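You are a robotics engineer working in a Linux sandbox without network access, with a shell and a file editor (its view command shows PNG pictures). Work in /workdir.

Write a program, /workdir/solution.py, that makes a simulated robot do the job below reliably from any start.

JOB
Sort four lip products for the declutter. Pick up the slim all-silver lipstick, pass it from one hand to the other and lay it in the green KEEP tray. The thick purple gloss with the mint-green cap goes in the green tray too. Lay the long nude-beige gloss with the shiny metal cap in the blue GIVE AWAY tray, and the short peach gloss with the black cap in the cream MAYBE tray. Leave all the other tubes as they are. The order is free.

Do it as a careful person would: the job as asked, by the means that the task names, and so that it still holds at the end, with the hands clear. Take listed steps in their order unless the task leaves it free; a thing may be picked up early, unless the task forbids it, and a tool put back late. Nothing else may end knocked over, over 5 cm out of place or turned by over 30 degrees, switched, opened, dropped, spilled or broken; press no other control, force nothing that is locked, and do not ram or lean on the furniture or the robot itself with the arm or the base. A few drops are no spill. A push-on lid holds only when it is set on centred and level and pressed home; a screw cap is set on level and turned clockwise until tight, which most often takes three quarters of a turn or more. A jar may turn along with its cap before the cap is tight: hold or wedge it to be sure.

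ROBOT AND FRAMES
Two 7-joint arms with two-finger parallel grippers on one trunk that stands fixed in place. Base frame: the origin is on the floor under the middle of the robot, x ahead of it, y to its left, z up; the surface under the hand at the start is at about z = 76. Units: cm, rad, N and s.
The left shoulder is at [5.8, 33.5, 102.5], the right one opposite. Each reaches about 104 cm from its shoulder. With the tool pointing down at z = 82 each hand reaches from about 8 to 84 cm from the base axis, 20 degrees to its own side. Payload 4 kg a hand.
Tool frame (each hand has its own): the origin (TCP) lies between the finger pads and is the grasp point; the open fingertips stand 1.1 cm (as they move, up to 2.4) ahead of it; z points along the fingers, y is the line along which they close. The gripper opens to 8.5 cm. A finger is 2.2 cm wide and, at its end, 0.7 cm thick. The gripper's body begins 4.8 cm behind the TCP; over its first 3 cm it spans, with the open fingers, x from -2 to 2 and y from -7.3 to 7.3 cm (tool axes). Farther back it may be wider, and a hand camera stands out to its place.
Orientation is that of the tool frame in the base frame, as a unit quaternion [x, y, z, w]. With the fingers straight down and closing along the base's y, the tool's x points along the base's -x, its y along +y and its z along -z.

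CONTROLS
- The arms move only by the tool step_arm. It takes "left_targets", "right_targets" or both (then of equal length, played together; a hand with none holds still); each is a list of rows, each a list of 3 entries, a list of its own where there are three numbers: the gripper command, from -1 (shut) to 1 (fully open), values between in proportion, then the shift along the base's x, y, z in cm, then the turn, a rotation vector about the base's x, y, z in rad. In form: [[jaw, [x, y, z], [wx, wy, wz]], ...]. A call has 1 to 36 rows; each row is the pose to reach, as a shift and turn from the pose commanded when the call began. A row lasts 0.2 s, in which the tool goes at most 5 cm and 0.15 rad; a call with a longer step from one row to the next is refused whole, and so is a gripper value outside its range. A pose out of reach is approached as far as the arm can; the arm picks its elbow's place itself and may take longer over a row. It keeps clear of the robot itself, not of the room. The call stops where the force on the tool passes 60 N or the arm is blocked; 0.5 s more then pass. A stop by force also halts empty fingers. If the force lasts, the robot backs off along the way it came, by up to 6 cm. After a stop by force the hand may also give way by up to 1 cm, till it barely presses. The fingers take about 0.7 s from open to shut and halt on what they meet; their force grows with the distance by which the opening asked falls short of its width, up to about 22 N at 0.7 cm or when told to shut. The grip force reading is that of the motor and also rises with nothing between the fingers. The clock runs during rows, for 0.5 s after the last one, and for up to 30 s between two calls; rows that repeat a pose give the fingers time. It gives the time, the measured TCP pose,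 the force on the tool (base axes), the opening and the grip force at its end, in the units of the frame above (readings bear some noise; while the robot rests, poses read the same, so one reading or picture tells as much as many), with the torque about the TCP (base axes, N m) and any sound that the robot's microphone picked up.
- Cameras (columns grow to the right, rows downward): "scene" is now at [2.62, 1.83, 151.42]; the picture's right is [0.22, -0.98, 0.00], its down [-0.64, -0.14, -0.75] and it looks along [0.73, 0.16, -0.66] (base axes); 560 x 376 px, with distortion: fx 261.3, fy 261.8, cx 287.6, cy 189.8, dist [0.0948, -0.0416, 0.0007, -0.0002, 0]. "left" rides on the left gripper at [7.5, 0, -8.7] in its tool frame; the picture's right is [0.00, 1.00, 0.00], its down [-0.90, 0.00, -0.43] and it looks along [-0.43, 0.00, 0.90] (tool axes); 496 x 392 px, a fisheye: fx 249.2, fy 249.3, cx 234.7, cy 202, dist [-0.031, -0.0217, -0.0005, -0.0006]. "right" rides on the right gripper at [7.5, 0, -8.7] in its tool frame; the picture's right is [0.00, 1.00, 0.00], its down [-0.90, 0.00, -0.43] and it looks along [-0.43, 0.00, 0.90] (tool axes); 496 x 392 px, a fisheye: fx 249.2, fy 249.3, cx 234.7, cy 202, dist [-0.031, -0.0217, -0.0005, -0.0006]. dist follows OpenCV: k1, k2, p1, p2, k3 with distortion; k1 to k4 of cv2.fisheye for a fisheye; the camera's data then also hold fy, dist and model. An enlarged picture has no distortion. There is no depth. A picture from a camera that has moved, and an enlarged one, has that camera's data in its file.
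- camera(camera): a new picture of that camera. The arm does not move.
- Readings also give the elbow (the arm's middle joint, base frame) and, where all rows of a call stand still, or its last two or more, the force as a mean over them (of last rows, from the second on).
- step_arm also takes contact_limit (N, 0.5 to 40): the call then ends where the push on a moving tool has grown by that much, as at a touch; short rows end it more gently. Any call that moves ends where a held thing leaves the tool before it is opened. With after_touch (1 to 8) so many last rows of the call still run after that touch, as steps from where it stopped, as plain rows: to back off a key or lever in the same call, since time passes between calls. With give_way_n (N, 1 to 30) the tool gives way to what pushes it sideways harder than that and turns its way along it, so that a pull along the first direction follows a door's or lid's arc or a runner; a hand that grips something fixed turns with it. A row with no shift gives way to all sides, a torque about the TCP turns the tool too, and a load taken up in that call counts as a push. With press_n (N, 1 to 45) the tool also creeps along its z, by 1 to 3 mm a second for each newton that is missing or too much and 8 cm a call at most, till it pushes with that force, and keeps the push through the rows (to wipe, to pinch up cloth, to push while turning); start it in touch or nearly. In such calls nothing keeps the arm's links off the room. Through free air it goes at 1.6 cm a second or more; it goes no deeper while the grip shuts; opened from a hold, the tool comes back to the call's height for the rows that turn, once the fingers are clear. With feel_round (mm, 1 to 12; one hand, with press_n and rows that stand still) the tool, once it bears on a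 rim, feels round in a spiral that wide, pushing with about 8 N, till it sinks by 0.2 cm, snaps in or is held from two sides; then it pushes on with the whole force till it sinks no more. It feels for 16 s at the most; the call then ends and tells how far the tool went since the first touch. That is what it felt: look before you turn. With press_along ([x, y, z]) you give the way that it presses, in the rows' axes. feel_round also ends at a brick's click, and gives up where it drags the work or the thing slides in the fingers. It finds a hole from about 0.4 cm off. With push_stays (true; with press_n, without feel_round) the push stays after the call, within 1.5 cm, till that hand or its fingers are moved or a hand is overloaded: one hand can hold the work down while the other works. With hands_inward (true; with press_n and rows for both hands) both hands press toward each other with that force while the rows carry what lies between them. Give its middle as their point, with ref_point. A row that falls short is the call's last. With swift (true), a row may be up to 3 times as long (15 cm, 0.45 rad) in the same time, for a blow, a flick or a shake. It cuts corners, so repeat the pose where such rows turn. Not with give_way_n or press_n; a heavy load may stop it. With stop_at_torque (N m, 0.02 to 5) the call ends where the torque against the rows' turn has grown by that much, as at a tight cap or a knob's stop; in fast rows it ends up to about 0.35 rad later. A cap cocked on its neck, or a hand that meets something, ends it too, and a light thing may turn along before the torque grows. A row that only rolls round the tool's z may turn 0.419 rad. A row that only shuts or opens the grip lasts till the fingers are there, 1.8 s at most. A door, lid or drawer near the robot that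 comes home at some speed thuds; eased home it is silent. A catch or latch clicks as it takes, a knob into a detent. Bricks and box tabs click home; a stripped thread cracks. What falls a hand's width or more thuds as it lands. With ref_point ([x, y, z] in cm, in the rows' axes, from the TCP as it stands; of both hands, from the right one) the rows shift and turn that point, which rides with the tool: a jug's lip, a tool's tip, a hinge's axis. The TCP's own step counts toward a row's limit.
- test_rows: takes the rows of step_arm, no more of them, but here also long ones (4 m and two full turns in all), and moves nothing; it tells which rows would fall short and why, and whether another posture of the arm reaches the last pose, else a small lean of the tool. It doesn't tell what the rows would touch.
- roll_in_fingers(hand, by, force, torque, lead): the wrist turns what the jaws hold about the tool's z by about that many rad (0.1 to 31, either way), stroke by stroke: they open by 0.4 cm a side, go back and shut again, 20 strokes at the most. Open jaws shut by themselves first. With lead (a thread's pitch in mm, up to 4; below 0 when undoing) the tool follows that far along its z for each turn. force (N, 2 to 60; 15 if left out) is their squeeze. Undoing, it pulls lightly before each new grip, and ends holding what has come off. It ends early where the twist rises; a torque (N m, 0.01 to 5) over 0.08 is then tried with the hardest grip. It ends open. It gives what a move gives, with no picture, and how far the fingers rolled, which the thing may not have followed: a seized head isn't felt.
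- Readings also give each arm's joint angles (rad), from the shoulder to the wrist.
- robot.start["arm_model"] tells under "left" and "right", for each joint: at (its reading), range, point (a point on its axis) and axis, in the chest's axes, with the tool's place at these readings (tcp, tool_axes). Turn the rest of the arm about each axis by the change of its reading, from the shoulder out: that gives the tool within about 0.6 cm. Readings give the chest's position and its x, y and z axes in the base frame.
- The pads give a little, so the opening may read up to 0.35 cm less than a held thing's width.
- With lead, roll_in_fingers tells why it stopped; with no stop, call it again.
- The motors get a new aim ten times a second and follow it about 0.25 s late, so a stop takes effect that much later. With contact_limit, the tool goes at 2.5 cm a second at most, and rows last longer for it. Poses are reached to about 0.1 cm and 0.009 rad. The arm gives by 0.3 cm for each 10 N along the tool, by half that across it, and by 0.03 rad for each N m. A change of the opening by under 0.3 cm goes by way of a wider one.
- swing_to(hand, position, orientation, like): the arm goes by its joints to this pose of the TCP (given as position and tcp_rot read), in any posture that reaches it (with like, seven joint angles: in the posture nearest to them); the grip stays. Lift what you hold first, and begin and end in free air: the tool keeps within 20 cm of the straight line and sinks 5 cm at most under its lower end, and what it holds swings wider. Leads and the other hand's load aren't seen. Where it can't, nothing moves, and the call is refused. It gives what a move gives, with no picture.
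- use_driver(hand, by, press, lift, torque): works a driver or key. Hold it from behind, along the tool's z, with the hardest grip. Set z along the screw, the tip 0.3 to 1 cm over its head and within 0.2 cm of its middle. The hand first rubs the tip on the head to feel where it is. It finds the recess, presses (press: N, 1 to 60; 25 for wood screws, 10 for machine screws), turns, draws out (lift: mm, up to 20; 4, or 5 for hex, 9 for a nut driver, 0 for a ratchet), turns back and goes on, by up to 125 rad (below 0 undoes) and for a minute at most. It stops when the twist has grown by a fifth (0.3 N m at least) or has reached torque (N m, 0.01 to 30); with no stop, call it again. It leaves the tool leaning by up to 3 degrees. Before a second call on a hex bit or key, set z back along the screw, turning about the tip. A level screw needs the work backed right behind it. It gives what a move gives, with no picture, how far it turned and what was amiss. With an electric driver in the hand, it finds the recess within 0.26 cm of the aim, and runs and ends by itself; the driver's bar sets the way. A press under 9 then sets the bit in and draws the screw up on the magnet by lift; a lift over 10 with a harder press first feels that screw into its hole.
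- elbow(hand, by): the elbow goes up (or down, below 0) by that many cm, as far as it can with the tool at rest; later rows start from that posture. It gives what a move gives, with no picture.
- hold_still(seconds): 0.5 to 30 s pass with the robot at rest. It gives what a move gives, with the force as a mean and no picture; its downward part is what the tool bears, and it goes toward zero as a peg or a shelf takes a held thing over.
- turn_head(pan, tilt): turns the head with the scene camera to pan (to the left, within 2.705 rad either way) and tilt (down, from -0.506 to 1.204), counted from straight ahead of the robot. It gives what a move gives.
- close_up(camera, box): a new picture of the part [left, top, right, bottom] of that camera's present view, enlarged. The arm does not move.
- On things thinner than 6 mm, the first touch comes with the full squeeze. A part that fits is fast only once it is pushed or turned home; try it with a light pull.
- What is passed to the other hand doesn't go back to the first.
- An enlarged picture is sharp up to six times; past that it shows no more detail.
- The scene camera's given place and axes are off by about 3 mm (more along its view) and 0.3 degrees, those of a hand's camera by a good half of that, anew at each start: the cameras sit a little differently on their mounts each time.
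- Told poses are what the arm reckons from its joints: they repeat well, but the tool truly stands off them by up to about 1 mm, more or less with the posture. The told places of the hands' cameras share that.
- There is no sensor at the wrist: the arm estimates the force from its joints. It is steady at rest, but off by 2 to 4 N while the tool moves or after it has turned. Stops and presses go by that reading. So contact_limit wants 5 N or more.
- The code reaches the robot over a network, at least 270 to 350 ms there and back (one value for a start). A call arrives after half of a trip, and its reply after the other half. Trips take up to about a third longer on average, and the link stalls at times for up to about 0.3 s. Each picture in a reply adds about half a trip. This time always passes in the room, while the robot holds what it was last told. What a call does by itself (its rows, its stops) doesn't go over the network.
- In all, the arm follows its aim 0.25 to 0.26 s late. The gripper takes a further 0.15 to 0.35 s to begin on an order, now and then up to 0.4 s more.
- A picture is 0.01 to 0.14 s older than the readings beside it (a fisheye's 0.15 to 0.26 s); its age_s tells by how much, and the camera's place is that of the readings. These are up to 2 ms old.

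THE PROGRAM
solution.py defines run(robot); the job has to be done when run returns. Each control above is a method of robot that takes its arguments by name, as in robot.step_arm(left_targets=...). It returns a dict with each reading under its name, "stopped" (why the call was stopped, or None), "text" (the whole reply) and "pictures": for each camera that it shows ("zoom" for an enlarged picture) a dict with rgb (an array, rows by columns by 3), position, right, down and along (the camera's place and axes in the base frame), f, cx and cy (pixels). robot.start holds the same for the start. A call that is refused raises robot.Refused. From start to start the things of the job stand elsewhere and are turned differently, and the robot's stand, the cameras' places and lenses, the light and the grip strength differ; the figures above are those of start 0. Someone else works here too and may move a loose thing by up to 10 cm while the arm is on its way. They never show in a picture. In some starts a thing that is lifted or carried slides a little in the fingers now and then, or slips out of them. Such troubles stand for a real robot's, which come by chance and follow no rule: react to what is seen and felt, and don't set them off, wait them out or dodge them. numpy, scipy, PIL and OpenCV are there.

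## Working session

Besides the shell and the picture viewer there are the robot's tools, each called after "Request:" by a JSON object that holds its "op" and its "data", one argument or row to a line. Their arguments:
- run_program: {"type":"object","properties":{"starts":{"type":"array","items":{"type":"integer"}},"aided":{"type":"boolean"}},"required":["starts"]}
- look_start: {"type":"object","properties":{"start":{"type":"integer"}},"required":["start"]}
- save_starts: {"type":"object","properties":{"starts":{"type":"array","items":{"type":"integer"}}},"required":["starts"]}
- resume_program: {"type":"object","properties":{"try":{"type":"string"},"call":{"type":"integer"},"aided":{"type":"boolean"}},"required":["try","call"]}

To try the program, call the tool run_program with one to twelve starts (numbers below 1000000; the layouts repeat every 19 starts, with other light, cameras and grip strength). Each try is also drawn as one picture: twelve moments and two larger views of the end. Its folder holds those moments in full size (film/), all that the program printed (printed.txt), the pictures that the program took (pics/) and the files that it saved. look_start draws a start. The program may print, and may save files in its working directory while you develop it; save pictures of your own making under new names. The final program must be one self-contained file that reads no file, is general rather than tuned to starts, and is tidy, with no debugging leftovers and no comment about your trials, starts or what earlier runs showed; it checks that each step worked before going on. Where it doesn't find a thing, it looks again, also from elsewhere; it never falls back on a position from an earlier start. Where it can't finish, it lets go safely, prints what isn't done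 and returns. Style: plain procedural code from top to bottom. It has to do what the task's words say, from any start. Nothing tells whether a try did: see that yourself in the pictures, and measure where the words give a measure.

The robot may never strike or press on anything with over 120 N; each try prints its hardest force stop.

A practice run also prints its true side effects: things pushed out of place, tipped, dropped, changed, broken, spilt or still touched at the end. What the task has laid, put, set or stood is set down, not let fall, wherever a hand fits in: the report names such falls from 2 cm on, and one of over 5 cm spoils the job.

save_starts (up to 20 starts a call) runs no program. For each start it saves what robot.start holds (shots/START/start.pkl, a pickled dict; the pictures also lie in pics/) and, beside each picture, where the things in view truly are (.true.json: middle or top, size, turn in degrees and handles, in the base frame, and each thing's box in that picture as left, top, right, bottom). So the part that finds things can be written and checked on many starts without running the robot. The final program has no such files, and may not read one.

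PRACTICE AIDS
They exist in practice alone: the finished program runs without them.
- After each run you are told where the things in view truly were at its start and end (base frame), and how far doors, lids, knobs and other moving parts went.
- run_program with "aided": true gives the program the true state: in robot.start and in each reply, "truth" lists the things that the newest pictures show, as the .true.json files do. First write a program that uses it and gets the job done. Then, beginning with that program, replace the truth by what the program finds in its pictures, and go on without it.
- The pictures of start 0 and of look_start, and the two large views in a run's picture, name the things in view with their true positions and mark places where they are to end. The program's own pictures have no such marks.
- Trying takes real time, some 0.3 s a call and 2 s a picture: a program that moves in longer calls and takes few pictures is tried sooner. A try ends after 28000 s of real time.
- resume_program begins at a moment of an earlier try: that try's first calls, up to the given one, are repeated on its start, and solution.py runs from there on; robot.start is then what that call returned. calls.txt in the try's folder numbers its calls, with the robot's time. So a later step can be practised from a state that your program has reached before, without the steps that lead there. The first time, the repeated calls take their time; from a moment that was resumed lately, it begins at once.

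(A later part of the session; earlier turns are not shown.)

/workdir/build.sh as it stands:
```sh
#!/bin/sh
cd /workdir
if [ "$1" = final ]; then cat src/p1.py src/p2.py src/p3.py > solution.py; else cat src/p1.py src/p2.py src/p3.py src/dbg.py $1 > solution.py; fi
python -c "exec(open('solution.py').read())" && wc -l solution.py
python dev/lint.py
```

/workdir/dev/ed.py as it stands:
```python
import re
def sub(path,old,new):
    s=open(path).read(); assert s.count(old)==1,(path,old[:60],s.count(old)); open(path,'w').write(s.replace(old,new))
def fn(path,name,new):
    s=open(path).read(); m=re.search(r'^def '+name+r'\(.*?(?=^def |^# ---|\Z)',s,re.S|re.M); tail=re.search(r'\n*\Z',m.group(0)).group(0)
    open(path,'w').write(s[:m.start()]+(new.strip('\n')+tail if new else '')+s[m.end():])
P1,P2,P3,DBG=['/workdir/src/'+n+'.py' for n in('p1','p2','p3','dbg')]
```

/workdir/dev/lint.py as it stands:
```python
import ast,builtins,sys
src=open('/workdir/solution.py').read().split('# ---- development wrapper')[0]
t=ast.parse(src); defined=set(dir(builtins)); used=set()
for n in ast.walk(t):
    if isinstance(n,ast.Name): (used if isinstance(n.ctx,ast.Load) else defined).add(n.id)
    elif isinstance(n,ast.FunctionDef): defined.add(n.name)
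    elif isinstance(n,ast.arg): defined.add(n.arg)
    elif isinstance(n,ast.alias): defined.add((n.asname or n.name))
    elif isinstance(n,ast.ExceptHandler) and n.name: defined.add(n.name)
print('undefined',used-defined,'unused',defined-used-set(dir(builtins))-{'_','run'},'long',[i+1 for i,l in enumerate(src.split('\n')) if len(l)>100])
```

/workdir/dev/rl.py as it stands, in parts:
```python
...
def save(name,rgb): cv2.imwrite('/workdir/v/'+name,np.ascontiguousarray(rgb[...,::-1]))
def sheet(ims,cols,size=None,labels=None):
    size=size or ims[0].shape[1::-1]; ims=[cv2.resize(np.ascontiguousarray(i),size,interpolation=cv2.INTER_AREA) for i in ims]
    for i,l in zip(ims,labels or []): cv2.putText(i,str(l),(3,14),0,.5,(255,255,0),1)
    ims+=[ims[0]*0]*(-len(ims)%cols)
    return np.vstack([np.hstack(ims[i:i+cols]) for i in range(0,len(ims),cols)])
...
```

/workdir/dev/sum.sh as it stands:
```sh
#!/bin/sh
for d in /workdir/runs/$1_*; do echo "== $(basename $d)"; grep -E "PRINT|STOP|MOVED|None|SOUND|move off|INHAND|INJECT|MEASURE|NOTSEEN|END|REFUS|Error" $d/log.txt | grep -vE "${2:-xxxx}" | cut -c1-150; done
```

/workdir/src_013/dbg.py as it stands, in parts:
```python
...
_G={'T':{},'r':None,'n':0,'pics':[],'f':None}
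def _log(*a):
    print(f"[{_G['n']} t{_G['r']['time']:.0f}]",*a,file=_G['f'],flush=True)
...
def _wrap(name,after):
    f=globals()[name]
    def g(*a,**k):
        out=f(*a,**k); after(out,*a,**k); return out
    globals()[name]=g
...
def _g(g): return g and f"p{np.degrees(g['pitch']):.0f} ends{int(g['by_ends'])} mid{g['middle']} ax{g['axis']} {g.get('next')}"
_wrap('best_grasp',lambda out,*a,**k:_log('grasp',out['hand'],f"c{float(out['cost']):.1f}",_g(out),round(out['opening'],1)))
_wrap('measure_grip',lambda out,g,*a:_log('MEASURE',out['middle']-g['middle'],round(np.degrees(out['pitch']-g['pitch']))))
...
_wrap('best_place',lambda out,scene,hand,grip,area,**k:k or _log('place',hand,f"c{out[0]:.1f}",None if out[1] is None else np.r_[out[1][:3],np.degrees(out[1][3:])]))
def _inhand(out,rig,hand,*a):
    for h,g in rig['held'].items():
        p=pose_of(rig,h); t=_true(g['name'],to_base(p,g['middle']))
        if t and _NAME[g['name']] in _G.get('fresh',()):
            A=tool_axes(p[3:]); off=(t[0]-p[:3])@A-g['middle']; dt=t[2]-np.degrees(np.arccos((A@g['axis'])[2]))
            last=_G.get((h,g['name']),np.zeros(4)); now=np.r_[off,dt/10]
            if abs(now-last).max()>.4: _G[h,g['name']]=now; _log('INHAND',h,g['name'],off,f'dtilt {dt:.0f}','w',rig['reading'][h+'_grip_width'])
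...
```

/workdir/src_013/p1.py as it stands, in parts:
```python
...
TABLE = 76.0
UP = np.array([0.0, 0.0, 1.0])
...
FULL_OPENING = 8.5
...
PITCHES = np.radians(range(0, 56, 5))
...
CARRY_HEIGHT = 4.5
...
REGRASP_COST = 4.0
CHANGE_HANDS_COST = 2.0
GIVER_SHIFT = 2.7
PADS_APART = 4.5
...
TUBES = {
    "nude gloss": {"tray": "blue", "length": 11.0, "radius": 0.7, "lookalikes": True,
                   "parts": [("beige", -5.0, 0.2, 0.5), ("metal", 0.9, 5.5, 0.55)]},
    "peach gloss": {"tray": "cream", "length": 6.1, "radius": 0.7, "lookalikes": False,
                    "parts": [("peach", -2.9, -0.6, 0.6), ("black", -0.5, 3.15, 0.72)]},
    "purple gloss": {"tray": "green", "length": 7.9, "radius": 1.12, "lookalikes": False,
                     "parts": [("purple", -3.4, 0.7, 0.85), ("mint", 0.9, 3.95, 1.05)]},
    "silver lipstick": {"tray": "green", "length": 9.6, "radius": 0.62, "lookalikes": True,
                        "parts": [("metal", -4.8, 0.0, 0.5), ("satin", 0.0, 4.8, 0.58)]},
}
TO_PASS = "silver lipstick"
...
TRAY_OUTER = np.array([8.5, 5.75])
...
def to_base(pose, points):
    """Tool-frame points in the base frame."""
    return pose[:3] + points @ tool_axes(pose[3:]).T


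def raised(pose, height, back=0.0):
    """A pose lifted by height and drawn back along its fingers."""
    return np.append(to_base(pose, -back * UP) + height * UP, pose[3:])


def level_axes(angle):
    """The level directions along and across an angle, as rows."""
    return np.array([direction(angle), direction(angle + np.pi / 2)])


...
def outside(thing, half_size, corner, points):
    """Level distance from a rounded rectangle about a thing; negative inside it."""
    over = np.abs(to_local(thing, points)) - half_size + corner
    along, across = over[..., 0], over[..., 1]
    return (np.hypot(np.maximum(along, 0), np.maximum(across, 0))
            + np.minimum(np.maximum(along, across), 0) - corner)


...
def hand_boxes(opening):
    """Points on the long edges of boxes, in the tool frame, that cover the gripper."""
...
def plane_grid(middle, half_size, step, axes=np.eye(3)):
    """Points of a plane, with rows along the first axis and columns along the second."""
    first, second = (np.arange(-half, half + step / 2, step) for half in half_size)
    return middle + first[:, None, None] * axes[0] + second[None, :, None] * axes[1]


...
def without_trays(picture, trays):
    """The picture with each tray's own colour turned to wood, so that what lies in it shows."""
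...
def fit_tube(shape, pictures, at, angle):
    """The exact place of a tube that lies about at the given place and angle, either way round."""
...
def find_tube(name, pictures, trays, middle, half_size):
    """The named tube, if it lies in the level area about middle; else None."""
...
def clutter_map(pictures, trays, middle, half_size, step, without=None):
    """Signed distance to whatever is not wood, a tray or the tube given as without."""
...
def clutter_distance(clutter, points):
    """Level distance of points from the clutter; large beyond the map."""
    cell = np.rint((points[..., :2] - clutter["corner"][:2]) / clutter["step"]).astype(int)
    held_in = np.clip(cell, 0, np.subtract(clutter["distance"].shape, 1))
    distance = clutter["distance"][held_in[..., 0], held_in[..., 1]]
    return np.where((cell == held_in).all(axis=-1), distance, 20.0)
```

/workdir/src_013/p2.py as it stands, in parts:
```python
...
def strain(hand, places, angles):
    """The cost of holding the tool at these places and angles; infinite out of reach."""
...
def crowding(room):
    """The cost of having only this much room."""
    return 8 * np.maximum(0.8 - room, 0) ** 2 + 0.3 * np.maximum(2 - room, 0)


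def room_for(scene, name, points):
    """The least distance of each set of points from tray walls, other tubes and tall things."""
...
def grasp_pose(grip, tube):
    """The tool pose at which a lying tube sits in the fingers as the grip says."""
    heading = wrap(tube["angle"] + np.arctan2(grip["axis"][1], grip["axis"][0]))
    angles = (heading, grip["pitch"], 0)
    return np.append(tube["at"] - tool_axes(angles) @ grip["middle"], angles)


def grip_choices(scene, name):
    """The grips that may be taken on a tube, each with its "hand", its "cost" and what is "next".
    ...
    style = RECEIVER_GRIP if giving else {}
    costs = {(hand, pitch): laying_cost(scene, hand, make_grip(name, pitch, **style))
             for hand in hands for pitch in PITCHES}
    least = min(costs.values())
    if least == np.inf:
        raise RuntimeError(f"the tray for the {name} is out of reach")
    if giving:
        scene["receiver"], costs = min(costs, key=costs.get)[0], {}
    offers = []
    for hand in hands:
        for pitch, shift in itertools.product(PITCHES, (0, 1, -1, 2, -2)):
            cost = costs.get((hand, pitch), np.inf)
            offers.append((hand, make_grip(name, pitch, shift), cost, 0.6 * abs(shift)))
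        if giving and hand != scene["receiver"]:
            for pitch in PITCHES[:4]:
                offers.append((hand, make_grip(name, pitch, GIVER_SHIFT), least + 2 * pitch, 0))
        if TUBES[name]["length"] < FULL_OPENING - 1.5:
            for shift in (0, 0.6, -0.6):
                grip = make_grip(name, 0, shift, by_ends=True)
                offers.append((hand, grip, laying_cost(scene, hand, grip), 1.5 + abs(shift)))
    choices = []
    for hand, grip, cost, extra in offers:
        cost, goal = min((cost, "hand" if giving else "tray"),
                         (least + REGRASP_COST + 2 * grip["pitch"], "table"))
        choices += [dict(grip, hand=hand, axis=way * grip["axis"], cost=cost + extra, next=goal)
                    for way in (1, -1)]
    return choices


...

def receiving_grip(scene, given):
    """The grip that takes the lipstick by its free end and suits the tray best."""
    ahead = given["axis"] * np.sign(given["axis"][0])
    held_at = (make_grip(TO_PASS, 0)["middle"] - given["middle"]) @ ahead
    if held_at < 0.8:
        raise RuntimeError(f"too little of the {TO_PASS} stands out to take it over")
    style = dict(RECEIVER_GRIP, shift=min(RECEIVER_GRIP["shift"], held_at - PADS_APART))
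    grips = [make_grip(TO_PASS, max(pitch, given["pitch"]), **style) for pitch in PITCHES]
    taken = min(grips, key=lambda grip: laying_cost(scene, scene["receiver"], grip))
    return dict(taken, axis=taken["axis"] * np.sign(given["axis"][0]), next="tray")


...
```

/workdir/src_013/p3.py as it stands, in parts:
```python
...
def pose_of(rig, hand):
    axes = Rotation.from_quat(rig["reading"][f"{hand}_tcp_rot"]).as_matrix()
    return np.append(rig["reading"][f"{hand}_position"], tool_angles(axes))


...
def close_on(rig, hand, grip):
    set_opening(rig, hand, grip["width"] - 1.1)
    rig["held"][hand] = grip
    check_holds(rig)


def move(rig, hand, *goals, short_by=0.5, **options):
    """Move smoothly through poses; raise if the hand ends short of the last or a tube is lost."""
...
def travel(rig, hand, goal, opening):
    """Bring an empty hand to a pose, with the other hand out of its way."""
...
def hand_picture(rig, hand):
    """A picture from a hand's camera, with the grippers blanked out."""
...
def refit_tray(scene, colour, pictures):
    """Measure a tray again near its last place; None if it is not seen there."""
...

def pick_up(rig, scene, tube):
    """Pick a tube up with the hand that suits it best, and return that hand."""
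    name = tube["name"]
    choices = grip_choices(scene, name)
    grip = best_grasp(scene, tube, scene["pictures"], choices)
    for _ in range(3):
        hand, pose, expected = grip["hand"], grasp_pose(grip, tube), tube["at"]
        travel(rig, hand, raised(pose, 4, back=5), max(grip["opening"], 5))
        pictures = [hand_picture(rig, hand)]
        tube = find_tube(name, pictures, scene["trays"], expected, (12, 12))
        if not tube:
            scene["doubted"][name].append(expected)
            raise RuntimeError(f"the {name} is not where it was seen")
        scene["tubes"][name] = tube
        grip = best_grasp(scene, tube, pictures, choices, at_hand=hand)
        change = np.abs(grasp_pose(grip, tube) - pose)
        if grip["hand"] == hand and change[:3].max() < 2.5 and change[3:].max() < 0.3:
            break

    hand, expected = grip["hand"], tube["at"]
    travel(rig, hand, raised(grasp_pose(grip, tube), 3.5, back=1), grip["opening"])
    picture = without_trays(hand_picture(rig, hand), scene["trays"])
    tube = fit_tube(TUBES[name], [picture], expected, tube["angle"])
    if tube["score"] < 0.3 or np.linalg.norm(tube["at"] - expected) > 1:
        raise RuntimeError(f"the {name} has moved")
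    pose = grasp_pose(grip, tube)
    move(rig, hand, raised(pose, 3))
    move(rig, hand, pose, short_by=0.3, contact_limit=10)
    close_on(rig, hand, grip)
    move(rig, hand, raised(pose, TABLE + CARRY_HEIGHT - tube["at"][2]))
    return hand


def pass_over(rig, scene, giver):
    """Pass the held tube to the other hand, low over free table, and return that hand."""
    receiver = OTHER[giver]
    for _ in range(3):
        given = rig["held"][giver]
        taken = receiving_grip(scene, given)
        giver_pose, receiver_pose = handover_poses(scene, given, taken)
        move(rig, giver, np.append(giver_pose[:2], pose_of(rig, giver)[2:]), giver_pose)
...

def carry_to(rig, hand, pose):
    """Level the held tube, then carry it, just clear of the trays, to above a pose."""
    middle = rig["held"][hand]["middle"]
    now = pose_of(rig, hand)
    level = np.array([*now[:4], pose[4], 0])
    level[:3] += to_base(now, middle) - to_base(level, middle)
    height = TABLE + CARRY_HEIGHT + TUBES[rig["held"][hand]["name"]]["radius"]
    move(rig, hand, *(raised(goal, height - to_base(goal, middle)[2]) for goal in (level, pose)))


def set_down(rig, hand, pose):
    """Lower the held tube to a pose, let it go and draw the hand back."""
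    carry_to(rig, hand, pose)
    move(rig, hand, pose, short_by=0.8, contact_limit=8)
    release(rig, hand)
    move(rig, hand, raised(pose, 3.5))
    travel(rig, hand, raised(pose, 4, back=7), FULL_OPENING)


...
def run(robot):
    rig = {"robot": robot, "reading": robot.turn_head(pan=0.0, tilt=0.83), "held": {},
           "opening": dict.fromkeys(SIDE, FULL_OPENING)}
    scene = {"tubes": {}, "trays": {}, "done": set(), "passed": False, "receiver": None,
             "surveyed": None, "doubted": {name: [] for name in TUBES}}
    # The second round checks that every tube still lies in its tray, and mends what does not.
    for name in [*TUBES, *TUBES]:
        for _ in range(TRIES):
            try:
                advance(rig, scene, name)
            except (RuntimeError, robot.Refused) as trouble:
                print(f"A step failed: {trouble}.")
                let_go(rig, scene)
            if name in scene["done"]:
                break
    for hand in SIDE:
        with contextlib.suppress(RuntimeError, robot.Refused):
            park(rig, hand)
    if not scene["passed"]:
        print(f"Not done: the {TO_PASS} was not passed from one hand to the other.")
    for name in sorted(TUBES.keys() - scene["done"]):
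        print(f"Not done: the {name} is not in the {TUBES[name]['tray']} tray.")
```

View /workdir/runs/014_start120003/film.png

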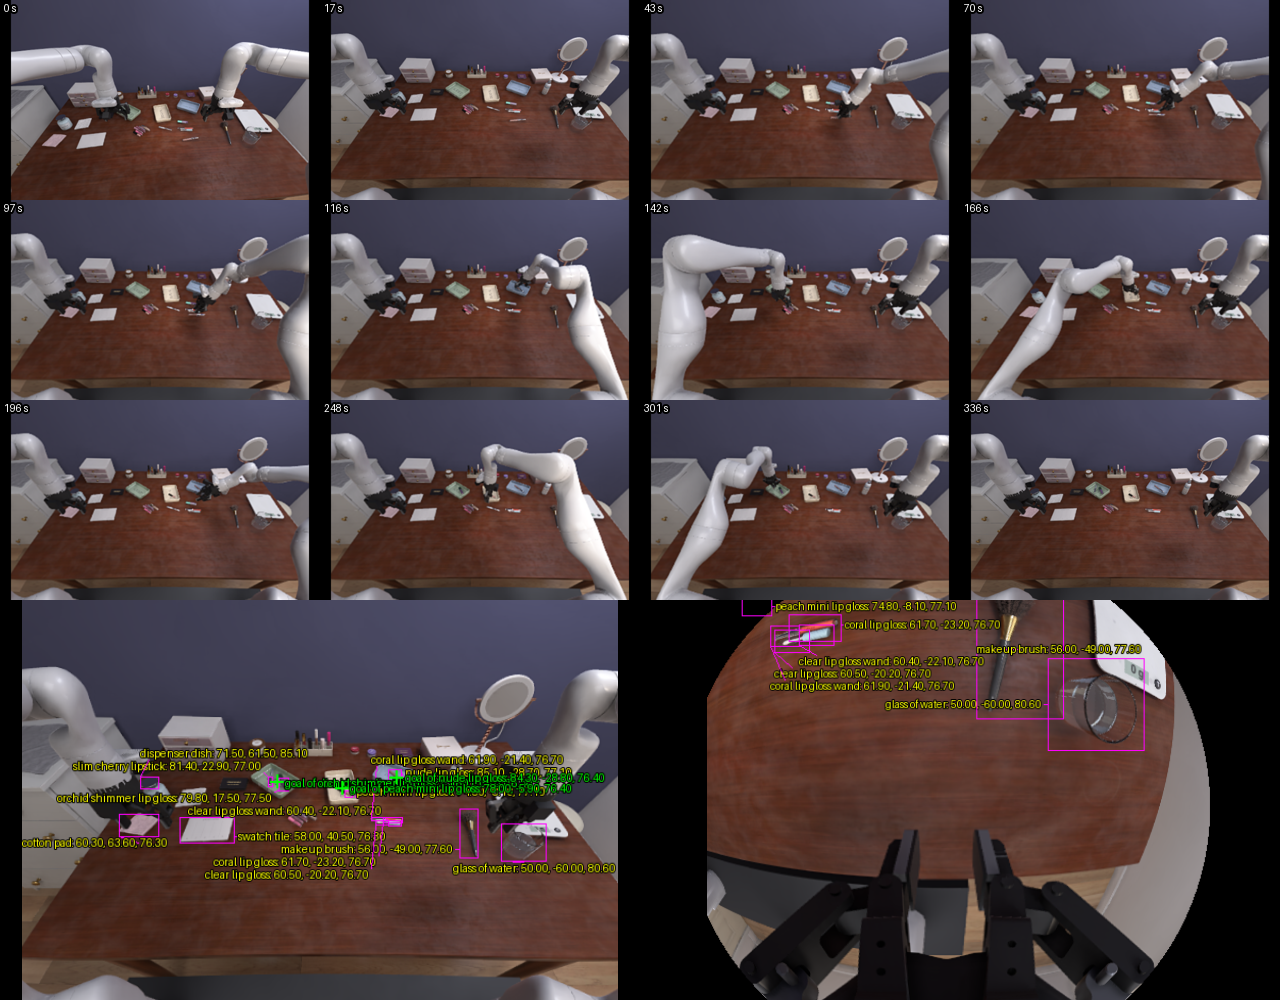

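```bash
cd /workdir && ls runs/014_start120003 && cat runs/014_start120003/printed.txt && head -50 runs/014_start120003/calls.txt | cut -c1-200; cat dev/rl.py; cat dev/pk.py; cat dev/why.py
```

```text
calls.txt
film
film.png
pics
printed.txt
solution.py
A step failed: the right hand has not got the nude gloss.
1 1.3 s turn_head
2 9.3 s swing_to
3 16.8 s swing_to
4 17.2 s camera
5 17.7 s close_up
6 18.3 s close_up
7 18.8 s close_up
8 19.4 s close_up
9 32.1 s step_arm
10 32.5 s camera
11 34.9 s step_arm
12 35.2 s camera
13 37.2 s step_arm
14 39.4 s step_arm
15 41.5 s step_arm
16 43.2 s step_arm
17 46.4 s step_arm
18 48.4 s step_arm
19 51.0 s step_arm
20 54.8 s swing_to
21 55.2 s camera
22 55.7 s close_up
23 56.3 s close_up
24 56.8 s close_up
25 57.4 s close_up
26 69.7 s step_arm
27 70.1 s camera
28 79.7 s step_arm
29 81.9 s step_arm
30 82.3 s camera
31 91.6 s step_arm
32 93.5 s step_arm
33 93.9 s camera
34 96.4 s step_arm
35 96.8 s camera
36 98.6 s step_arm
37 100.9 s step_arm
38 103.0 s step_arm
39 104.6 s step_arm
40 108.8 s step_arm
41 109.2 s camera
42 111.5 s step_arm
43 114.2 s step_arm
44 116.0 s step_arm
45 117.7 s step_arm
46 119.6 s step_arm
47 120.0 s camera
48 122.9 s step_arm
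49 126.5 s swing_to
50 127.0 s camera
import pickle,glob,sys,time
exec(open('/workdir/src/p1.py').read()+open('/workdir/src/p2.py').read()+open('/workdir/src/p3.py').read())
np.set_printoptions(precision=2,suppress=True,linewidth=200)
NAME={'nude gloss':'nude lip gloss','purple gloss':'orchid shimmer lip gloss','silver lipstick':'slim cherry lipstick','peach gloss':'peach mini lip gloss'}
OFF={'nude lip gloss':1.58,'orchid shimmer lip gloss':1.13,'slim cherry lipstick':2.45,'peach mini lip gloss':1.35}
TR={'green':'keep tray','cream':'maybe tray','blue':'give away tray'}
def loadrun(d):
    out={}
    for n,tag,c,q,T,r in pickle.load(open(f'/workdir/runs/{d}/data.pkl','rb')):
        q['rgb']=cv2.imdecode(q['rgb'],1); out[n]=dict(n=n,tag=tag,cam=c,pic=q,T=T,r=r)
    return out
class Fake:
    def __init__(s,e): s.e=e
    def camera(s,camera): return {'pictures':{camera:s.e['pic']}}
def toned(e):
    if e['cam'] in SIDE: return hand_picture({'robot':Fake(e),'reading':e['r'],'held':{}},e['cam'])
    return dict(e['pic'],tone=tones(e['pic']['rgb']))
def trays_of(T): return {c:{'at':np.r_[T[k]['top'][:2],76.],'angle':np.radians(T[k]['yaw'])} for c,k in TR.items() if k in T}
def save(name,rgb): cv2.imwrite('/workdir/v/'+name,np.ascontiguousarray(rgb[...,::-1]))
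def sheet(ims,cols,size=None,labels=None):
    size=size or ims[0].shape[1::-1]; ims=[cv2.resize(np.ascontiguousarray(i),size,interpolation=cv2.INTER_AREA) for i in ims]
    for i,l in zip(ims,labels or []): cv2.putText(i,str(l),(3,14),0,.5,(255,255,0),1)
    ims+=[ims[0]*0]*(-len(ims)%cols)
    return np.vstack([np.hstack(ims[i:i+cols]) for i in range(0,len(ims),cols)])
def flatrgb(pics,grid):
    return np.nan_to_num(flatten([dict(p,tone=np.where(np.isnan(p['tone']),np.nan,p['rgb']).astype('f4')) for p in pics],grid)).astype('u1')
if __name__=='__main__':
    R=loadrun(sys.argv[1]); ns=list(map(int,sys.argv[2:]))
    save('a.png',sheet([R[n]['pic']['rgb'] for n in ns],3,(496,392),ns))
from rl import *
ims=[];lab=[]
for a in sys.argv[1:]:
    d,n=a.split(':'); R=loadrun(d); n=max(k for k in R if k<=int(n) and R[k]['cam'] in SIDE); ims.append(R[n]['pic']['rgb'][40:330,70:420]); lab.append(d[9:]+':'+str(n))
save('a.png',sheet(ims,4,None,lab))
from ds import *
import warnings; warnings.simplefilter('ignore')
def show(flat):
    L,rg,bg=np.moveaxis(np.nan_to_num(flat),2,0); g=L+4.3-(rg+bg)/3
    return np.clip(np.exp(np.dstack([g+rg,g,g+bg]))-8,0,255).astype('u1')
A,C=np.meshgrid(np.arange(-8,8.05,.1),np.arange(-4.5,4.55,.1),indexing='ij')
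def feats(t,flat):
    s=TUBES[t['name']]; f=[t['score']]; slim=[]
    for colour,a,b,h in s['parts']:
        seen=likeness(flat,colour)
        for lo,hi in ((a,(a+b)/2),((a+b)/2,b)):
            st=(A>lo)&(A<hi); slim.append(seen[st&(abs(C)<h)].mean()-max(seen[st&(sg*C>s['radius']+.2)].mean() for sg in (1,-1)))
        f+=list(np.nanmedian(flat[(A>a)&(A<b)&(abs(C)<.7*h)],axis=0))
    return np.array(f+slim)
if __name__=='__main__':
  ims=[];lab=[]
  for a in sys.argv[1:]:
    d,n,k=a.split(':'); n=int(n); R=loadrun(d)
    es=[R[n]] if R[n]['cam'] in SIDE else [R[n-4+i] for i in range(5)]
    T=es[-1]['T']; trays=trays_of(T); raw=[toned(e) for e in es]; pics=[without_trays(p,trays) for p in raw]
    tp=true_pose(T,k); t=max((fit_tube(TUBES[FULL[k]],pics,tp[0]+s*direction(tp[1]+np.pi/2),tp[1]) for s in(-.6,0,.6)),key=lambda t:t['score']); t['name']=FULL[k]
    g=plane_grid(t['at'],(8,4.5),.1,level_axes(t['angle'])); flat=flatten(pics,g)
    print(a,is_really(t,pics),behind_wall(trays,np.array(pics[0]['position']),t['at']),feats(t,flat),bool(find_tube(FULL[k],raw,trays,tp[0],(7,7))))
    ims+=[flatrgb(raw,g),show(flat)]; lab+=[a[9:],'']
  save('a.png',sheet(ims,8,(182,322),lab))
```

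```bash
cd /workdir/dev && cat > e20.py <<'EOF'
from ed import *
# order
s=open(P1).read()
peach='''    "peach gloss": {"tray": "cream", "length": 6.1, "radius": 0.7, "lookalikes": False,
                    "parts": [("peach", -2.9, -0.6, 0.6), ("black", -0.5, 3.15, 0.72)]},
'''
sub(P1,peach,'')
sub(P1,'''("satin", 0.0, 4.8, 0.58)]},
''','''("satin", 0.0, 4.8, 0.58)]},
'''+peach)
sub(P1,'CHANGE_HANDS_COST = 2.0\n','CHANGE_OF_PLAN_COST = 2.0\nFAILED_GRASP_COST = 6.0\n')
sub(P2,'''    offers = []
    for hand in hands:
        for pitch, shift in itertools.product(PITCHES, (0, 1, -1, 2, -2)):
''','''    offers = []
    farthest = int(TUBES[name]["length"] / 2 - 0.7)
    for hand in hands:
        for pitch, shift in itertools.product(PITCHES, range(-farthest, farthest + 1)):
''')
sub(P2,'''                    for way in (1, -1)]
    return choices
''','''                    for way in (1, -1)]
    return sorted(choices, key=lambda grip: grip["cost"])
''')
fn(P2,'best_grasp','''
def best_grasp(scene, tube, pictures, grips, planned=None):
    """The grip, with its "pose" and "opening", that picks a tube up and spares its neighbours."""
    near = clutter_map(pictures, scene["trays"], tube["at"], (10, 10), 0.1, without=tube)
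    best = {"cost": np.inf}
    for grip, gap in itertools.product(grips, (1.2, 0.7, 0.4)):
        pose = grasp_pose(grip, tube)
        opening = min(grip["width"] + 2 * gap, FULL_OPENING)
        cost = grip["cost"] + strain(grip["hand"], pose[:3] + 4 * UP, pose[3:]) + crowding(gap)
        cost += FAILED_GRASP_COST * sum(np.linalg.norm(pose[:3] - at) < 1 for at in scene["failed"])
        if planned and (grip["hand"] != planned["hand"] or abs(pose[3] - planned["pose"][3]) > 1):
            cost += CHANGE_OF_PLAN_COST
        if cost < best["cost"]:
            points = to_base(pose, np.vstack(hand_boxes(opening) + hand_boxes(grip["width"])))
            low = points[points[:, 2] < TABLE + 1.6]
            cost += crowding(room_for(scene, tube["name"], points))
            cost += crowding(clutter_distance(near, low).min())
            if cost < best["cost"]:
                best = dict(grip, cost=cost, pose=pose, opening=opening)
    if best["cost"] == np.inf:
        raise RuntimeError(f"the {tube['name']} is out of reach")
    return best
''')
sub(P2,'''def receiving_grip(''','''def way_round(scene, hand, grip, begin, end):
    """A pose between two others that leads a held tube round other things, not over them."""
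    poses = np.linspace(begin, end, 21)
    tube = grip["middle"] + np.outer((-0.4, 0, 0.4), TUBES[grip["name"]]["length"] * grip["axis"])
    tube_way, hand_way = (np.array([to_base(pose, points) for pose in poses])
                          for points in (tube, np.vstack(hand_boxes(grip["width"]))))
    bulge = 1 - np.abs(np.linspace(-1, 1, len(poses)))[:, None, None]
    halfway = poses[len(poses) // 2]

    def cost(shift):
        way = tube_way + bulge * shift
        risk = np.clip(1 - clutter_distance(scene["clutter"], way) / 3, 0, 1).max(axis=1)
        for tray in scene["trays"].values():
            risk += 0.4 * (outside(tray, TRAY_OUTER, 1.5, way) < 1).any(axis=1)
        steps = np.linalg.norm(np.gradient(way[:, 1], axis=0), axis=1)
        room = room_for(scene, grip["name"], hand_way + bulge * shift)
        return ((risk + 0.25) @ steps + crowding(room).sum()
                + min(strain(hand, halfway[:3] + shift, halfway[3:]), 10))

    shifts = plane_grid(np.zeros(3), (15, 15), 5.0).reshape(-1, 3)
    return np.append(halfway[:3] + min(shifts, key=cost), halfway[3:])


def receiving_grip(''')
fn(P3,'pick_up','''
def pick_up(rig, scene, tube):
    """Pick a tube up with the hand that suits it best, and return that hand."""
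    name = tube["name"]
    choices = grip_choices(scene, name)
    grip = best_grasp(scene, tube, scene["pictures"], choices)
    for _ in range(3):
        planned, expected = grip, tube["at"]
        travel(rig, grip["hand"], raised(grip["pose"], 4, back=5), max(grip["opening"], 5))
        pictures = [hand_picture(rig, grip["hand"])]
        for colour, tray in scene["trays"].items():
            if outside(tray, TRAY_OUTER, 1.5, expected) < 4:
                refit_tray(scene, colour, pictures)
        tube = find_tube(name, pictures, scene["trays"], expected, (12, 12))
        if not tube:
            scene["doubted"][name].append(expected)
            raise RuntimeError(f"the {name} is not where it was seen")
        scene["tubes"][name] = tube
        grip = best_grasp(scene, tube, pictures, choices, planned)
        change = np.abs(grip["pose"] - planned["pose"])
        if grip["hand"] == planned["hand"] and change[:3].max() < 2.5 and change[3:].max() < 0.3:
            break

    hand, expected = grip["hand"], tube["at"]
    travel(rig, hand, raised(grip["pose"], 3.5, back=1), grip["opening"])
    picture = without_trays(hand_picture(rig, hand), scene["trays"])
    tube = fit_tube(TUBES[name], [picture], expected, tube["angle"])
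    if tube["score"] < 0.3 or np.linalg.norm(tube["at"] - expected) > 1:
        raise RuntimeError(f"the {name} has moved")
    pose = grasp_pose(grip, tube)
    try:
        move(rig, hand, raised(pose, 3))
        move(rig, hand, pose, short_by=0.3, contact_limit=10)
        close_on(rig, hand, grip)
    except RuntimeError:
        scene["failed"].append(pose[:3])
        raise
    move(rig, hand, raised(pose, TABLE + CARRY_HEIGHT - tube["at"][2]))
    return hand
''')
fn(P3,'carry_to','''
def carry_to(rig, scene, hand, pose):
    """Level the held tube, then carry it, just clear of the trays, to above a pose."""
    grip = rig["held"][hand]
    now = pose_of(rig, hand)
    level = np.array([*now[:4], pose[4], 0])
    level[:3] += to_base(now, grip["middle"]) - to_base(level, grip["middle"])
    height = TABLE + CARRY_HEIGHT + TUBES[grip["name"]]["radius"]
    goals = [raised(goal, height - to_base(goal, grip["middle"])[2]) for goal in (level, pose)]
    if np.linalg.norm((pose - now)[:2]) > 12:
        goals.insert(1, way_round(scene, hand, grip, *goals))
    move(rig, hand, *goals)
''')
s=open(P3).read()
s=s.replace('carry_to(rig, hand, pose)','carry_to(rig, scene, hand, pose)').replace('set_down(rig, hand, pose)','set_down(rig, scene, hand, pose)')
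s=s.replace('''"surveyed": None, "doubted": {name: [] for name in TUBES}}''','''"surveyed": None, "doubted": {name: [] for name in TUBES}, "failed": []}''')
open(P3,'w').write(s)
sub(DBG,"def _inhand(",'''def _way(out,scene,hand,grip,a,b):
    _log('via',hand,a[:2],out[:2],b[:2]); c=scene['clutter']; im=np.dstack([(c['distance']<0)*200]*3).astype('u1').copy(); px=lambda p:tuple(int(v) for v in ((p[:2]-c['corner'][:2])/c['step'])[::-1])
    for t in scene['trays'].values(): cv2.polylines(im,[np.array([px(t['at']+(TRAY_OUTER*s)@level_axes(t['angle'])) for s in((1,1),(1,-1),(-1,-1),(-1,1))])],True,(255,120,0))
    for p in np.vstack([np.linspace(a,out,8),np.linspace(out,b,8)]): cv2.line(im,*[px(to_base(p,grip['middle']+k*TUBES[grip['name']]['length']*grip['axis'])) for k in(-.5,.5)],(0,255,0))
    cv2.imwrite(f"way{_G['n']:03d}.png",im[::-1,::-1][50:-60,40:-40])
_wrap('way_round',_way)
def _inhand(''')
EOF
python e20.py && cd .. && ./build.sh
```

```text
1188 solution.py
undefined set() unused set() long []
```

Request:
{"op": "run_program", "data": {
  "starts": [120003,120002,120004,3808],
  "aided": true
}}

```text
start 120003: the program ran to its end; ended at 293 s after 124 calls; force stops 0; side effects: none; picture: runs/015_start120003/film.png
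truly, at the start (base frame, cm): slim cherry lipstick middle [62.0, -9.6, 76.6], turned -22.0 degrees; keep tray top [81.6, 20.7, 76.4], turned -129.0 degrees; orchid shimmer lip gloss middle [67.5, -22.1, 77.1], turned -14.0 degrees; nude lip gloss middle [52.9, -21.5, 76.7], turned -174.0 degrees; give away tray top [84.3, -28.8, 76.4], turned 60.0 degrees; peach mini lip gloss middle [59.0, 11.3, 76.7], turned -39.0 degrees; maybe tray top [78.0, -5.9, 76.4], turned -173.0 degrees; peach mini lip gloss wand middle [60.0, 12.5, 76.7], turned -39.0 degrees; nude lip gloss wand middle [53.1, -23.4, 76.7], turned -174.0 degrees; pink mini lip gloss middle [60.1, 10.3, 76.6], turned -39.0 degrees; pink mini lip gloss wand middle [60.9, 11.3, 76.6], turned -39.0 degrees; dusty rose lip gloss middle [61.9, 10.3, 76.7], turned -40.0 degrees; dusty rose lip gloss wand middle [63.0, 11.6, 76.7], turned -40.0 degrees; plum lip gloss middle [62.7, 8.9, 76.7], turned -40.0 degrees; plum lip gloss wand middle [63.8, 10.1, 76.7], turned -40.0 degrees; slim lilac lip gloss middle [64.1, 8.6, 76.5], turned -41.0 degrees
truly, at the end (base frame, cm): slim cherry lipstick middle [81.3, 23.0, 77.0], turned 90.0 degrees; keep tray top [81.6, 20.7, 76.4], turned -129.0 degrees; orchid shimmer lip gloss middle [79.7, 17.4, 77.5], turned -66.0 degrees; nude lip gloss middle [85.6, -28.4, 77.1], turned 120.0 degrees; give away tray top [84.3, -28.8, 76.4], turned 60.0 degrees; peach mini lip gloss middle [75.0, -8.1, 77.1], turned -36.0 degrees; maybe tray top [78.0, -5.9, 76.4], turned -173.0 degrees; swatch tile middle [58.0, 40.5, 76.3], turned -87.0 degrees; glass of water middle [50.0, -60.0, 80.6], turned -90.0 degrees; makeup brush middle [56.0, -49.0, 77.6], turned -10.0 degrees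; clear lip gloss wand middle [60.3, -22.1, 76.7], turned 176.0 degrees; coral lip gloss middle [61.7, -23.2, 76.7], turned -4.0 degrees; cotton pad middle [60.3, 63.6, 76.3], its own corners [[57.1, 69.0, 76.3], [55.4, 60.8, 76.3], [63.5, 58.2, 76.3], [65.2, 66.6, 76.3]], 100% lying open; clear lip gloss middle [60.4, -20.2, 76.7], turned 176.0 degrees; dispenser dish middle [71.5, 61.5, 85.1], slid to -0.0 (shut 0.0, open 0.8); coral lip gloss wand middle [61.9, -21.4, 76.7], turned -4.0 degrees
truly, parts that move: dispenser dish slides from 0 (shut) to 8 (open) mm: -0 at the start, -0 to -0 on the way, -0 at the end; pocket mirror lid turns from 0 (shut) to 125 (open) degrees: -0 at the start, -0 to -0 on the way, -0 at the end; spray button slides from 0 (shut) to 6 (open) mm: -0 at the start, -0 to -0 on the way, -0 at the end; lip palette lid turns from 0 (shut) to 125 (open) degrees: -0 at the start, -0 to -0 on the way, -0 at the end

start 120002: the program ran to its end; ended at 345 s after 151 calls; force stops 0; side effects: none; picture: runs/015_start120002/film.png
truly, at the start (base frame, cm): slim cherry lipstick middle [62.0, -4.6, 76.6], turned -22.0 degrees; keep tray top [84.7, 26.3, 76.4], turned -174.0 degrees; orchid shimmer lip gloss middle [67.5, -17.1, 77.1], turned -14.0 degrees; nude lip gloss middle [52.9, -16.5, 76.7], turned -174.0 degrees; give away tray top [84.5, -25.9, 76.4], turned 77.0 degrees; peach mini lip gloss middle [59.0, 16.3, 76.7], turned -39.0 degrees; maybe tray top [84.9, -4.8, 76.4], turned 168.0 degrees; nude lip gloss wand middle [53.1, -18.4, 76.7], turned -174.0 degrees; pink mini lip gloss middle [60.1, 15.3, 76.6], turned -39.0 degrees; peach mini lip gloss wand middle [60.0, 17.5, 76.7], turned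 -39.0 degrees; pink mini lip gloss wand middle [60.9, 16.3, 76.6], turned -39.0 degrees; dusty rose lip gloss middle [61.9, 15.3, 76.7], turned -40.0 degrees; plum lip gloss middle [62.7, 13.9, 76.7], turned -40.0 degrees; clear lip gloss wand middle [60.3, -17.1, 76.7], turned 176.0 degrees; dusty rose lip gloss wand middle [63.0, 16.6, 76.7], turned -40.0 degrees; pearl lip oil middle [63.6, 10.8, 76.9], turned -40.0 degrees
truly, at the end (base frame, cm): slim cherry lipstick middle [86.3, 28.1, 77.0], turned 48.0 degrees; keep tray top [84.7, 26.3, 76.4], turned -174.0 degrees; orchid shimmer lip gloss middle [83.0, 25.1, 77.5], turned 48.0 degrees; nude lip gloss middle [85.5, -25.3, 77.1], turned 138.0 degrees; give away tray top [84.5, -25.9, 76.4], turned 77.0 degrees; peach mini lip gloss middle [81.8, -6.2, 77.1], turned -53.0 degrees; maybe tray top [84.9, -4.8, 76.4], turned 168.0 degrees; glass of water middle [50.0, -55.0, 80.6], turned -90.0 degrees; makeup brush middle [56.0, -44.0, 77.6], turned -10.0 degrees; swatch tile middle [58.0, 45.5, 76.3], turned -87.0 degrees; clear lip gloss wand middle [60.3, -17.1, 76.7], turned 176.0 degrees; coral lip gloss middle [61.7, -18.2, 76.7], turned -4.0 degrees; pink mini lip gloss wand middle [60.9, 16.3, 76.6], turned -39.0 degrees; digital scale tare button middle [57.0, -71.4, 77.9], slid to -0.0 (shut 0.0, open 0.2); pink mini lip gloss middle [60.1, 15.3, 76.6], turned -39.0 degrees; cotton pad middle [60.3, 68.6, 76.3], its own corners [[57.1, 74.0, 76.3], [55.4, 65.8, 76.3], [63.5, 63.2, 76.3], [65.2, 71.6, 76.3]], 100% lying open
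truly, parts that move: spray button slides from 0 (shut) to 6 (open) mm: -0 at the start, -0 to -0 on the way, -0 at the end; pocket mirror lid turns from 0 (shut) to 125 (open) degrees: -0 at the start, -0 to -0 on the way, -0 at the end; lip palette lid turns from 0 (shut) to 125 (open) degrees: -0 at the start, -0 to -0 on the way, -0 at the end; digital scale tare button slides from 0 (shut) to 2 (open) mm: -0 at the start, -0 to -0 on the way, -0 at the end

start 120004: the program ran to its end; ended at 278 s after 120 calls; force stops 0; side effects: none; picture: runs/015_start120004/film.png
truly, at the start (base frame, cm): slim cherry lipstick middle [62.0, 0.4, 76.6], turned -22.0 degrees; keep tray top [77.0, 17.4, 76.4], turned 83.0 degrees; orchid shimmer lip gloss middle [67.5, -12.1, 77.1], turned -14.0 degrees; nude lip gloss middle [52.9, -11.5, 76.7], turned -174.0 degrees; give away tray top [81.1, -20.9, 76.4], turned -115.0 degrees; peach mini lip gloss middle [59.0, 21.3, 76.7], turned -39.0 degrees; maybe tray top [82.2, -2.0, 76.4], turned 7.0 degrees; nude lip gloss wand middle [53.1, -13.4, 76.7], turned -174.0 degrees; clear lip gloss wand middle [60.3, -12.1, 76.7], turned 176.0 degrees; coral lip gloss middle [61.7, -13.2, 76.7], turned -4.0 degrees; clear lip gloss middle [60.4, -10.2, 76.7], turned 176.0 degrees; pink mini lip gloss middle [60.1, 20.3, 76.6], turned -39.0 degrees; pearl lip oil middle [63.6, 15.8, 76.9], turned -40.0 degrees; dusty rose lip gloss middle [61.9, 20.3, 76.7], turned -40.0 degrees; plum lip gloss middle [62.7, 18.9, 76.7], turned -40.0 degrees; peach mini lip gloss wand middle [60.0, 22.5, 76.7], turned -39.0 degrees
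truly, at the end (base frame, cm): slim cherry lipstick middle [75.5, 19.6, 77.0], turned -60.0 degrees; keep tray top [77.0, 17.4, 76.4], turned 83.0 degrees; orchid shimmer lip gloss middle [75.6, 14.5, 77.5], turned -78.0 degrees; nude lip gloss middle [82.2, -20.3, 77.1], turned 132.0 degrees; give away tray top [81.1, -20.9, 76.4], turned -115.0 degrees; peach mini lip gloss middle [79.6, -4.2, 77.1], turned -36.0 degrees; maybe tray top [82.2, -2.0, 76.4], turned 7.0 degrees; glass of water middle [50.0, -50.0, 80.6], turned -90.0 degrees; makeup brush middle [56.0, -39.0, 77.6], turned -10.0 degrees; swatch tile middle [58.0, 50.5, 76.3], turned -87.0 degrees; digital scale tare button middle [57.0, -66.4, 77.9], slid to -0.0 (shut 0.0, open 0.2); pink mini lip gloss wand middle [60.9, 21.3, 76.6], turned -39.0 degrees; pink mini lip gloss middle [60.1, 20.3, 76.6], turned -39.0 degrees; dusty rose lip gloss wand middle [63.0, 21.6, 76.7], turned -40.0 degrees; dusty rose lip gloss middle [61.9, 20.3, 76.7], turned -40.0 degrees; digital scale middle [66.0, -61.5, 76.9], turned -94.0 degrees
truly, parts that move: digital scale tare button slides from 0 (shut) to 2 (open) mm: -0 at the start, -0 to -0 on the way, -0 at the end; spray button slides from 0 (shut) to 6 (open) mm: -0 at the start, -0 to -0 on the way, -0 at the end; pocket mirror lid turns from 0 (shut) to 125 (open) degrees: -0 at the start, -0 to -0 on the way, -0 at the end

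start 3808: the program ran to its end; ended at 277 s after 119 calls; force stops 0; side effects: none; picture: runs/015_start3808/film.png
truly, at the start (base frame, cm): slim cherry lipstick middle [62.0, -4.6, 76.6], turned -22.0 degrees; keep tray top [80.1, 15.9, 76.4], turned 84.0 degrees; orchid shimmer lip gloss middle [67.5, -17.1, 77.1], turned -14.0 degrees; nude lip gloss middle [52.9, -16.5, 76.7], turned -174.0 degrees; give away tray top [81.7, -23.0, 76.4], turned -143.0 degrees; peach mini lip gloss middle [59.0, 16.3, 76.7], turned -39.0 degrees; maybe tray top [77.3, -1.8, 76.4], turned -171.0 degrees; pink mini lip gloss middle [60.1, 15.3, 76.6], turned -39.0 degrees; dusty rose lip gloss middle [61.9, 15.3, 76.7], turned -40.0 degrees; peach mini lip gloss wand middle [60.0, 17.5, 76.7], turned -39.0 degrees; plum lip gloss middle [62.7, 13.9, 76.7], turned -40.0 degrees; pink mini lip gloss wand middle [60.9, 16.3, 76.6], turned -39.0 degrees; pearl lip oil middle [63.6, 10.8, 76.9], turned -40.0 degrees; nude lip gloss wand middle [53.1, -18.4, 76.7], turned -174.0 degrees; slim lilac lip gloss middle [64.1, 13.6, 76.5], turned -41.0 degrees; dusty rose lip gloss wand middle [63.0, 16.6, 76.7], turned -40.0 degrees
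truly, at the end (base frame, cm): slim cherry lipstick middle [78.3, 17.8, 77.0], turned 120.0 degrees; keep tray top [80.1, 15.9, 76.4], turned 84.0 degrees; orchid shimmer lip gloss middle [78.7, 12.6, 77.5], turned -66.0 degrees; nude lip gloss middle [83.0, -22.5, 77.1], turned 114.0 degrees; give away tray top [81.7, -23.0, 76.4], turned -143.0 degrees; peach mini lip gloss middle [74.4, -3.8, 77.1], turned -36.0 degrees; maybe tray top [77.3, -1.8, 76.4], turned -171.0 degrees; glass of water middle [50.0, -55.0, 80.6], turned -90.0 degrees; makeup brush middle [56.0, -44.0, 77.6], turned -10.0 degrees; swatch tile middle [58.0, 45.5, 76.3], turned -87.0 degrees; clear lip gloss wand middle [60.3, -17.1, 76.7], turned 176.0 degrees; coral lip gloss middle [61.7, -18.2, 76.7], turned -4.0 degrees; pink mini lip gloss wand middle [60.9, 16.3, 76.6], turned -39.0 degrees; spray button middle [80.0, -44.0, 89.2], slid to -0.0 (shut 0.0, open 0.6); digital scale tare button middle [57.0, -71.4, 77.9], slid to -0.0 (shut 0.0, open 0.2); pink mini lip gloss middle [60.1, 15.3, 76.6], turned -39.0 degrees
truly, parts that move: spray button slides from 0 (shut) to 6 (open) mm: -0 at the start, -0 to -0 on the way, -0 at the end; pocket mirror lid turns from 0 (shut) to 125 (open) degrees: -0 at the start, -0 to -0 on the way, -0 at the end; digital scale tare button slides from 0 (shut) to 2 (open) mm: -0 at the start, -0 to -0 on the way, -0 at the end
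```

```bash
cd /workdir/dev && ./sum.sh 015 "move off|NOTSEEN.* 5$" ; grep -h " tray 1" ../runs/015_*/log.txt | awk -F'err' '{print $2}' | tr '\n' ' '; cat > ways.py <<'EOF'
from rl import *
fs=sorted(glob.glob(f'/workdir/runs/{sys.argv[1]}_*/way*.png'))
save('a.png',sheet([cv2.imread(f)[...,::-1] for f in fs],5,(300,200),[f[23:-4] for f in fs]))
EOF
python ways.py 015
```

```text
== 015_start120002
[41 t94] INHAND right purple gloss [0.42 0.01 0.11] dtilt 0 w 2.29
[86 t203] INHAND right silver lipstick [-0.02  1.07 -0.66] dtilt -0 w 1.24
[88 t209] MEASURE [-0.1   0.    0.04] -2
[92 t218] INHAND left silver lipstick [-0.59  0.7   0.82] dtilt 0 w 1.15
[96 t234] INHAND left silver lipstick [ 0.43 -0.02  0.17] dtilt 1 w 1.15
[133 t309] find5 purple gloss None true (array([82.16, 25.86, 77.5 ]), np.float64(2.4085543677521746), 90)
[142 t326] find5 silver lipstick None true (array([84.48, 29.74, 77.  ]), np.float64(2.4085543677521746), 90)
[151 t342] END real 321 cpu 58
== 015_start120003
[24 t61] find1 nude gloss None true (array([ 84.23, -29.19,  77.1 ]), np.float64(3.6651914291880923), 90)
[24 t61] NOTSEEN nude gloss 1
[26 t65] find1 nude gloss None true (array([ 84.23, -29.19,  77.1 ]), np.float64(3.6651914291880923), 90)
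[26 t65] NOTSEEN nude gloss 1
[70 t174] MEASURE [ 0.3  -0.   -0.28] 0
[74 t182] INHAND left silver lipstick [-0.02  0.37  0.45] dtilt -0 w 1.16
[78 t197] INHAND left silver lipstick [ 0.11 -0.03  0.08] dtilt -0 w 1.16
[115 t271] find5 silver lipstick None true (array([78.85, 23.  , 77.  ]), np.float64(3.141592653589793), 90)
[124 t290] END real 279 cpu 46
== 015_start120004
[65 t159] MEASURE [ 0.16  0.   -0.19] -2
[79 t192] find1 silver lipstick None true (array([77.62, 20.83, 77.  ]), np.float64(0.5235987755982988), 90)
[79 t192] NOTSEEN silver lipstick 1
[111 t258] find5 silver lipstick None true (array([77.62, 20.83, 77.  ]), np.float64(0.5235987755982988), 90)
[120 t275] END real 253 cpu 44
== 015_start3808
[64 t155] INHAND right silver lipstick [-0.02  0.5  -0.5 ] dtilt -0 w 1.25
[66 t161] MEASURE [ 0.06 -0.   -0.12] 0
[70 t170] INHAND left silver lipstick [-0.16  0.57  0.58] dtilt -1 w 1.17
[73 t182] INHAND left silver lipstick [-0.01  0.18  0.11] dtilt -0 w 1.17
[110 t256] find5 silver lipstick None true (array([76.18, 16.57, 77.  ]), np.float64(3.6651914291880923), 90)
[119 t274] END real 252 cpu 44
 [0.06 0.1  3.55]  [-0.09  0.13  1.49]  [-0.29  0.01  0.29]  [0.22 0.25 0.68]  [0.15 0.27 0.01]  [0.17 0.21 0.03]  [0.2  0.3  0.17]  [0.28 0.18 0.66]  [ 0.23  0.25 -0.01]  [-0.07  0.28  0.01]  [-0.11  0.28  0.05]  [ 0.17 -0.02  1.2 ]  [ 0.06 -0.07  0.55]  [ 0.1  -0.08  0.4 ]  [ 0.11 -0.02  0.45]  [0.23 0.11 0.76]  [0.1  0.04 0.4 ]  [ 0.16 -0.33  0.86]  [ 0.09 -0.21 -0.01]  [ 0.   -0.26  0.17]  [ 0.03 -0.25 -0.02]  [ 0.07 -0.28  0.36]  [ 0.14 -0.01  0.5 ]  [ 0.07 -0.1  -0.03]  [0.15 0.04 0.41]  [ 0.05 -0.01  0.03]  [ 0.33 -0.26  1.2 ]  [ 0.23 -0.16  0.26]  [ 0.1  -0.31  0.27]  [ 0.18 -0.35  1.19]  [ 0.04 -0.36  0.37]  [ 0.12 -0.27  0.19]  [-0.13 -0.13  0.01]  [-0.07 -0.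    0.43]  [-0.02 -0.13 -0.43]  [-0.04 -0.04 -0.06]  [ 0.15 -0.01  0.92]  [-0.01  0.02 -0.19]  [ 0.12 -0.04  1.15]  [-0.03  0.01  0.33]  [-0.05 -0.02  0.32] 
```

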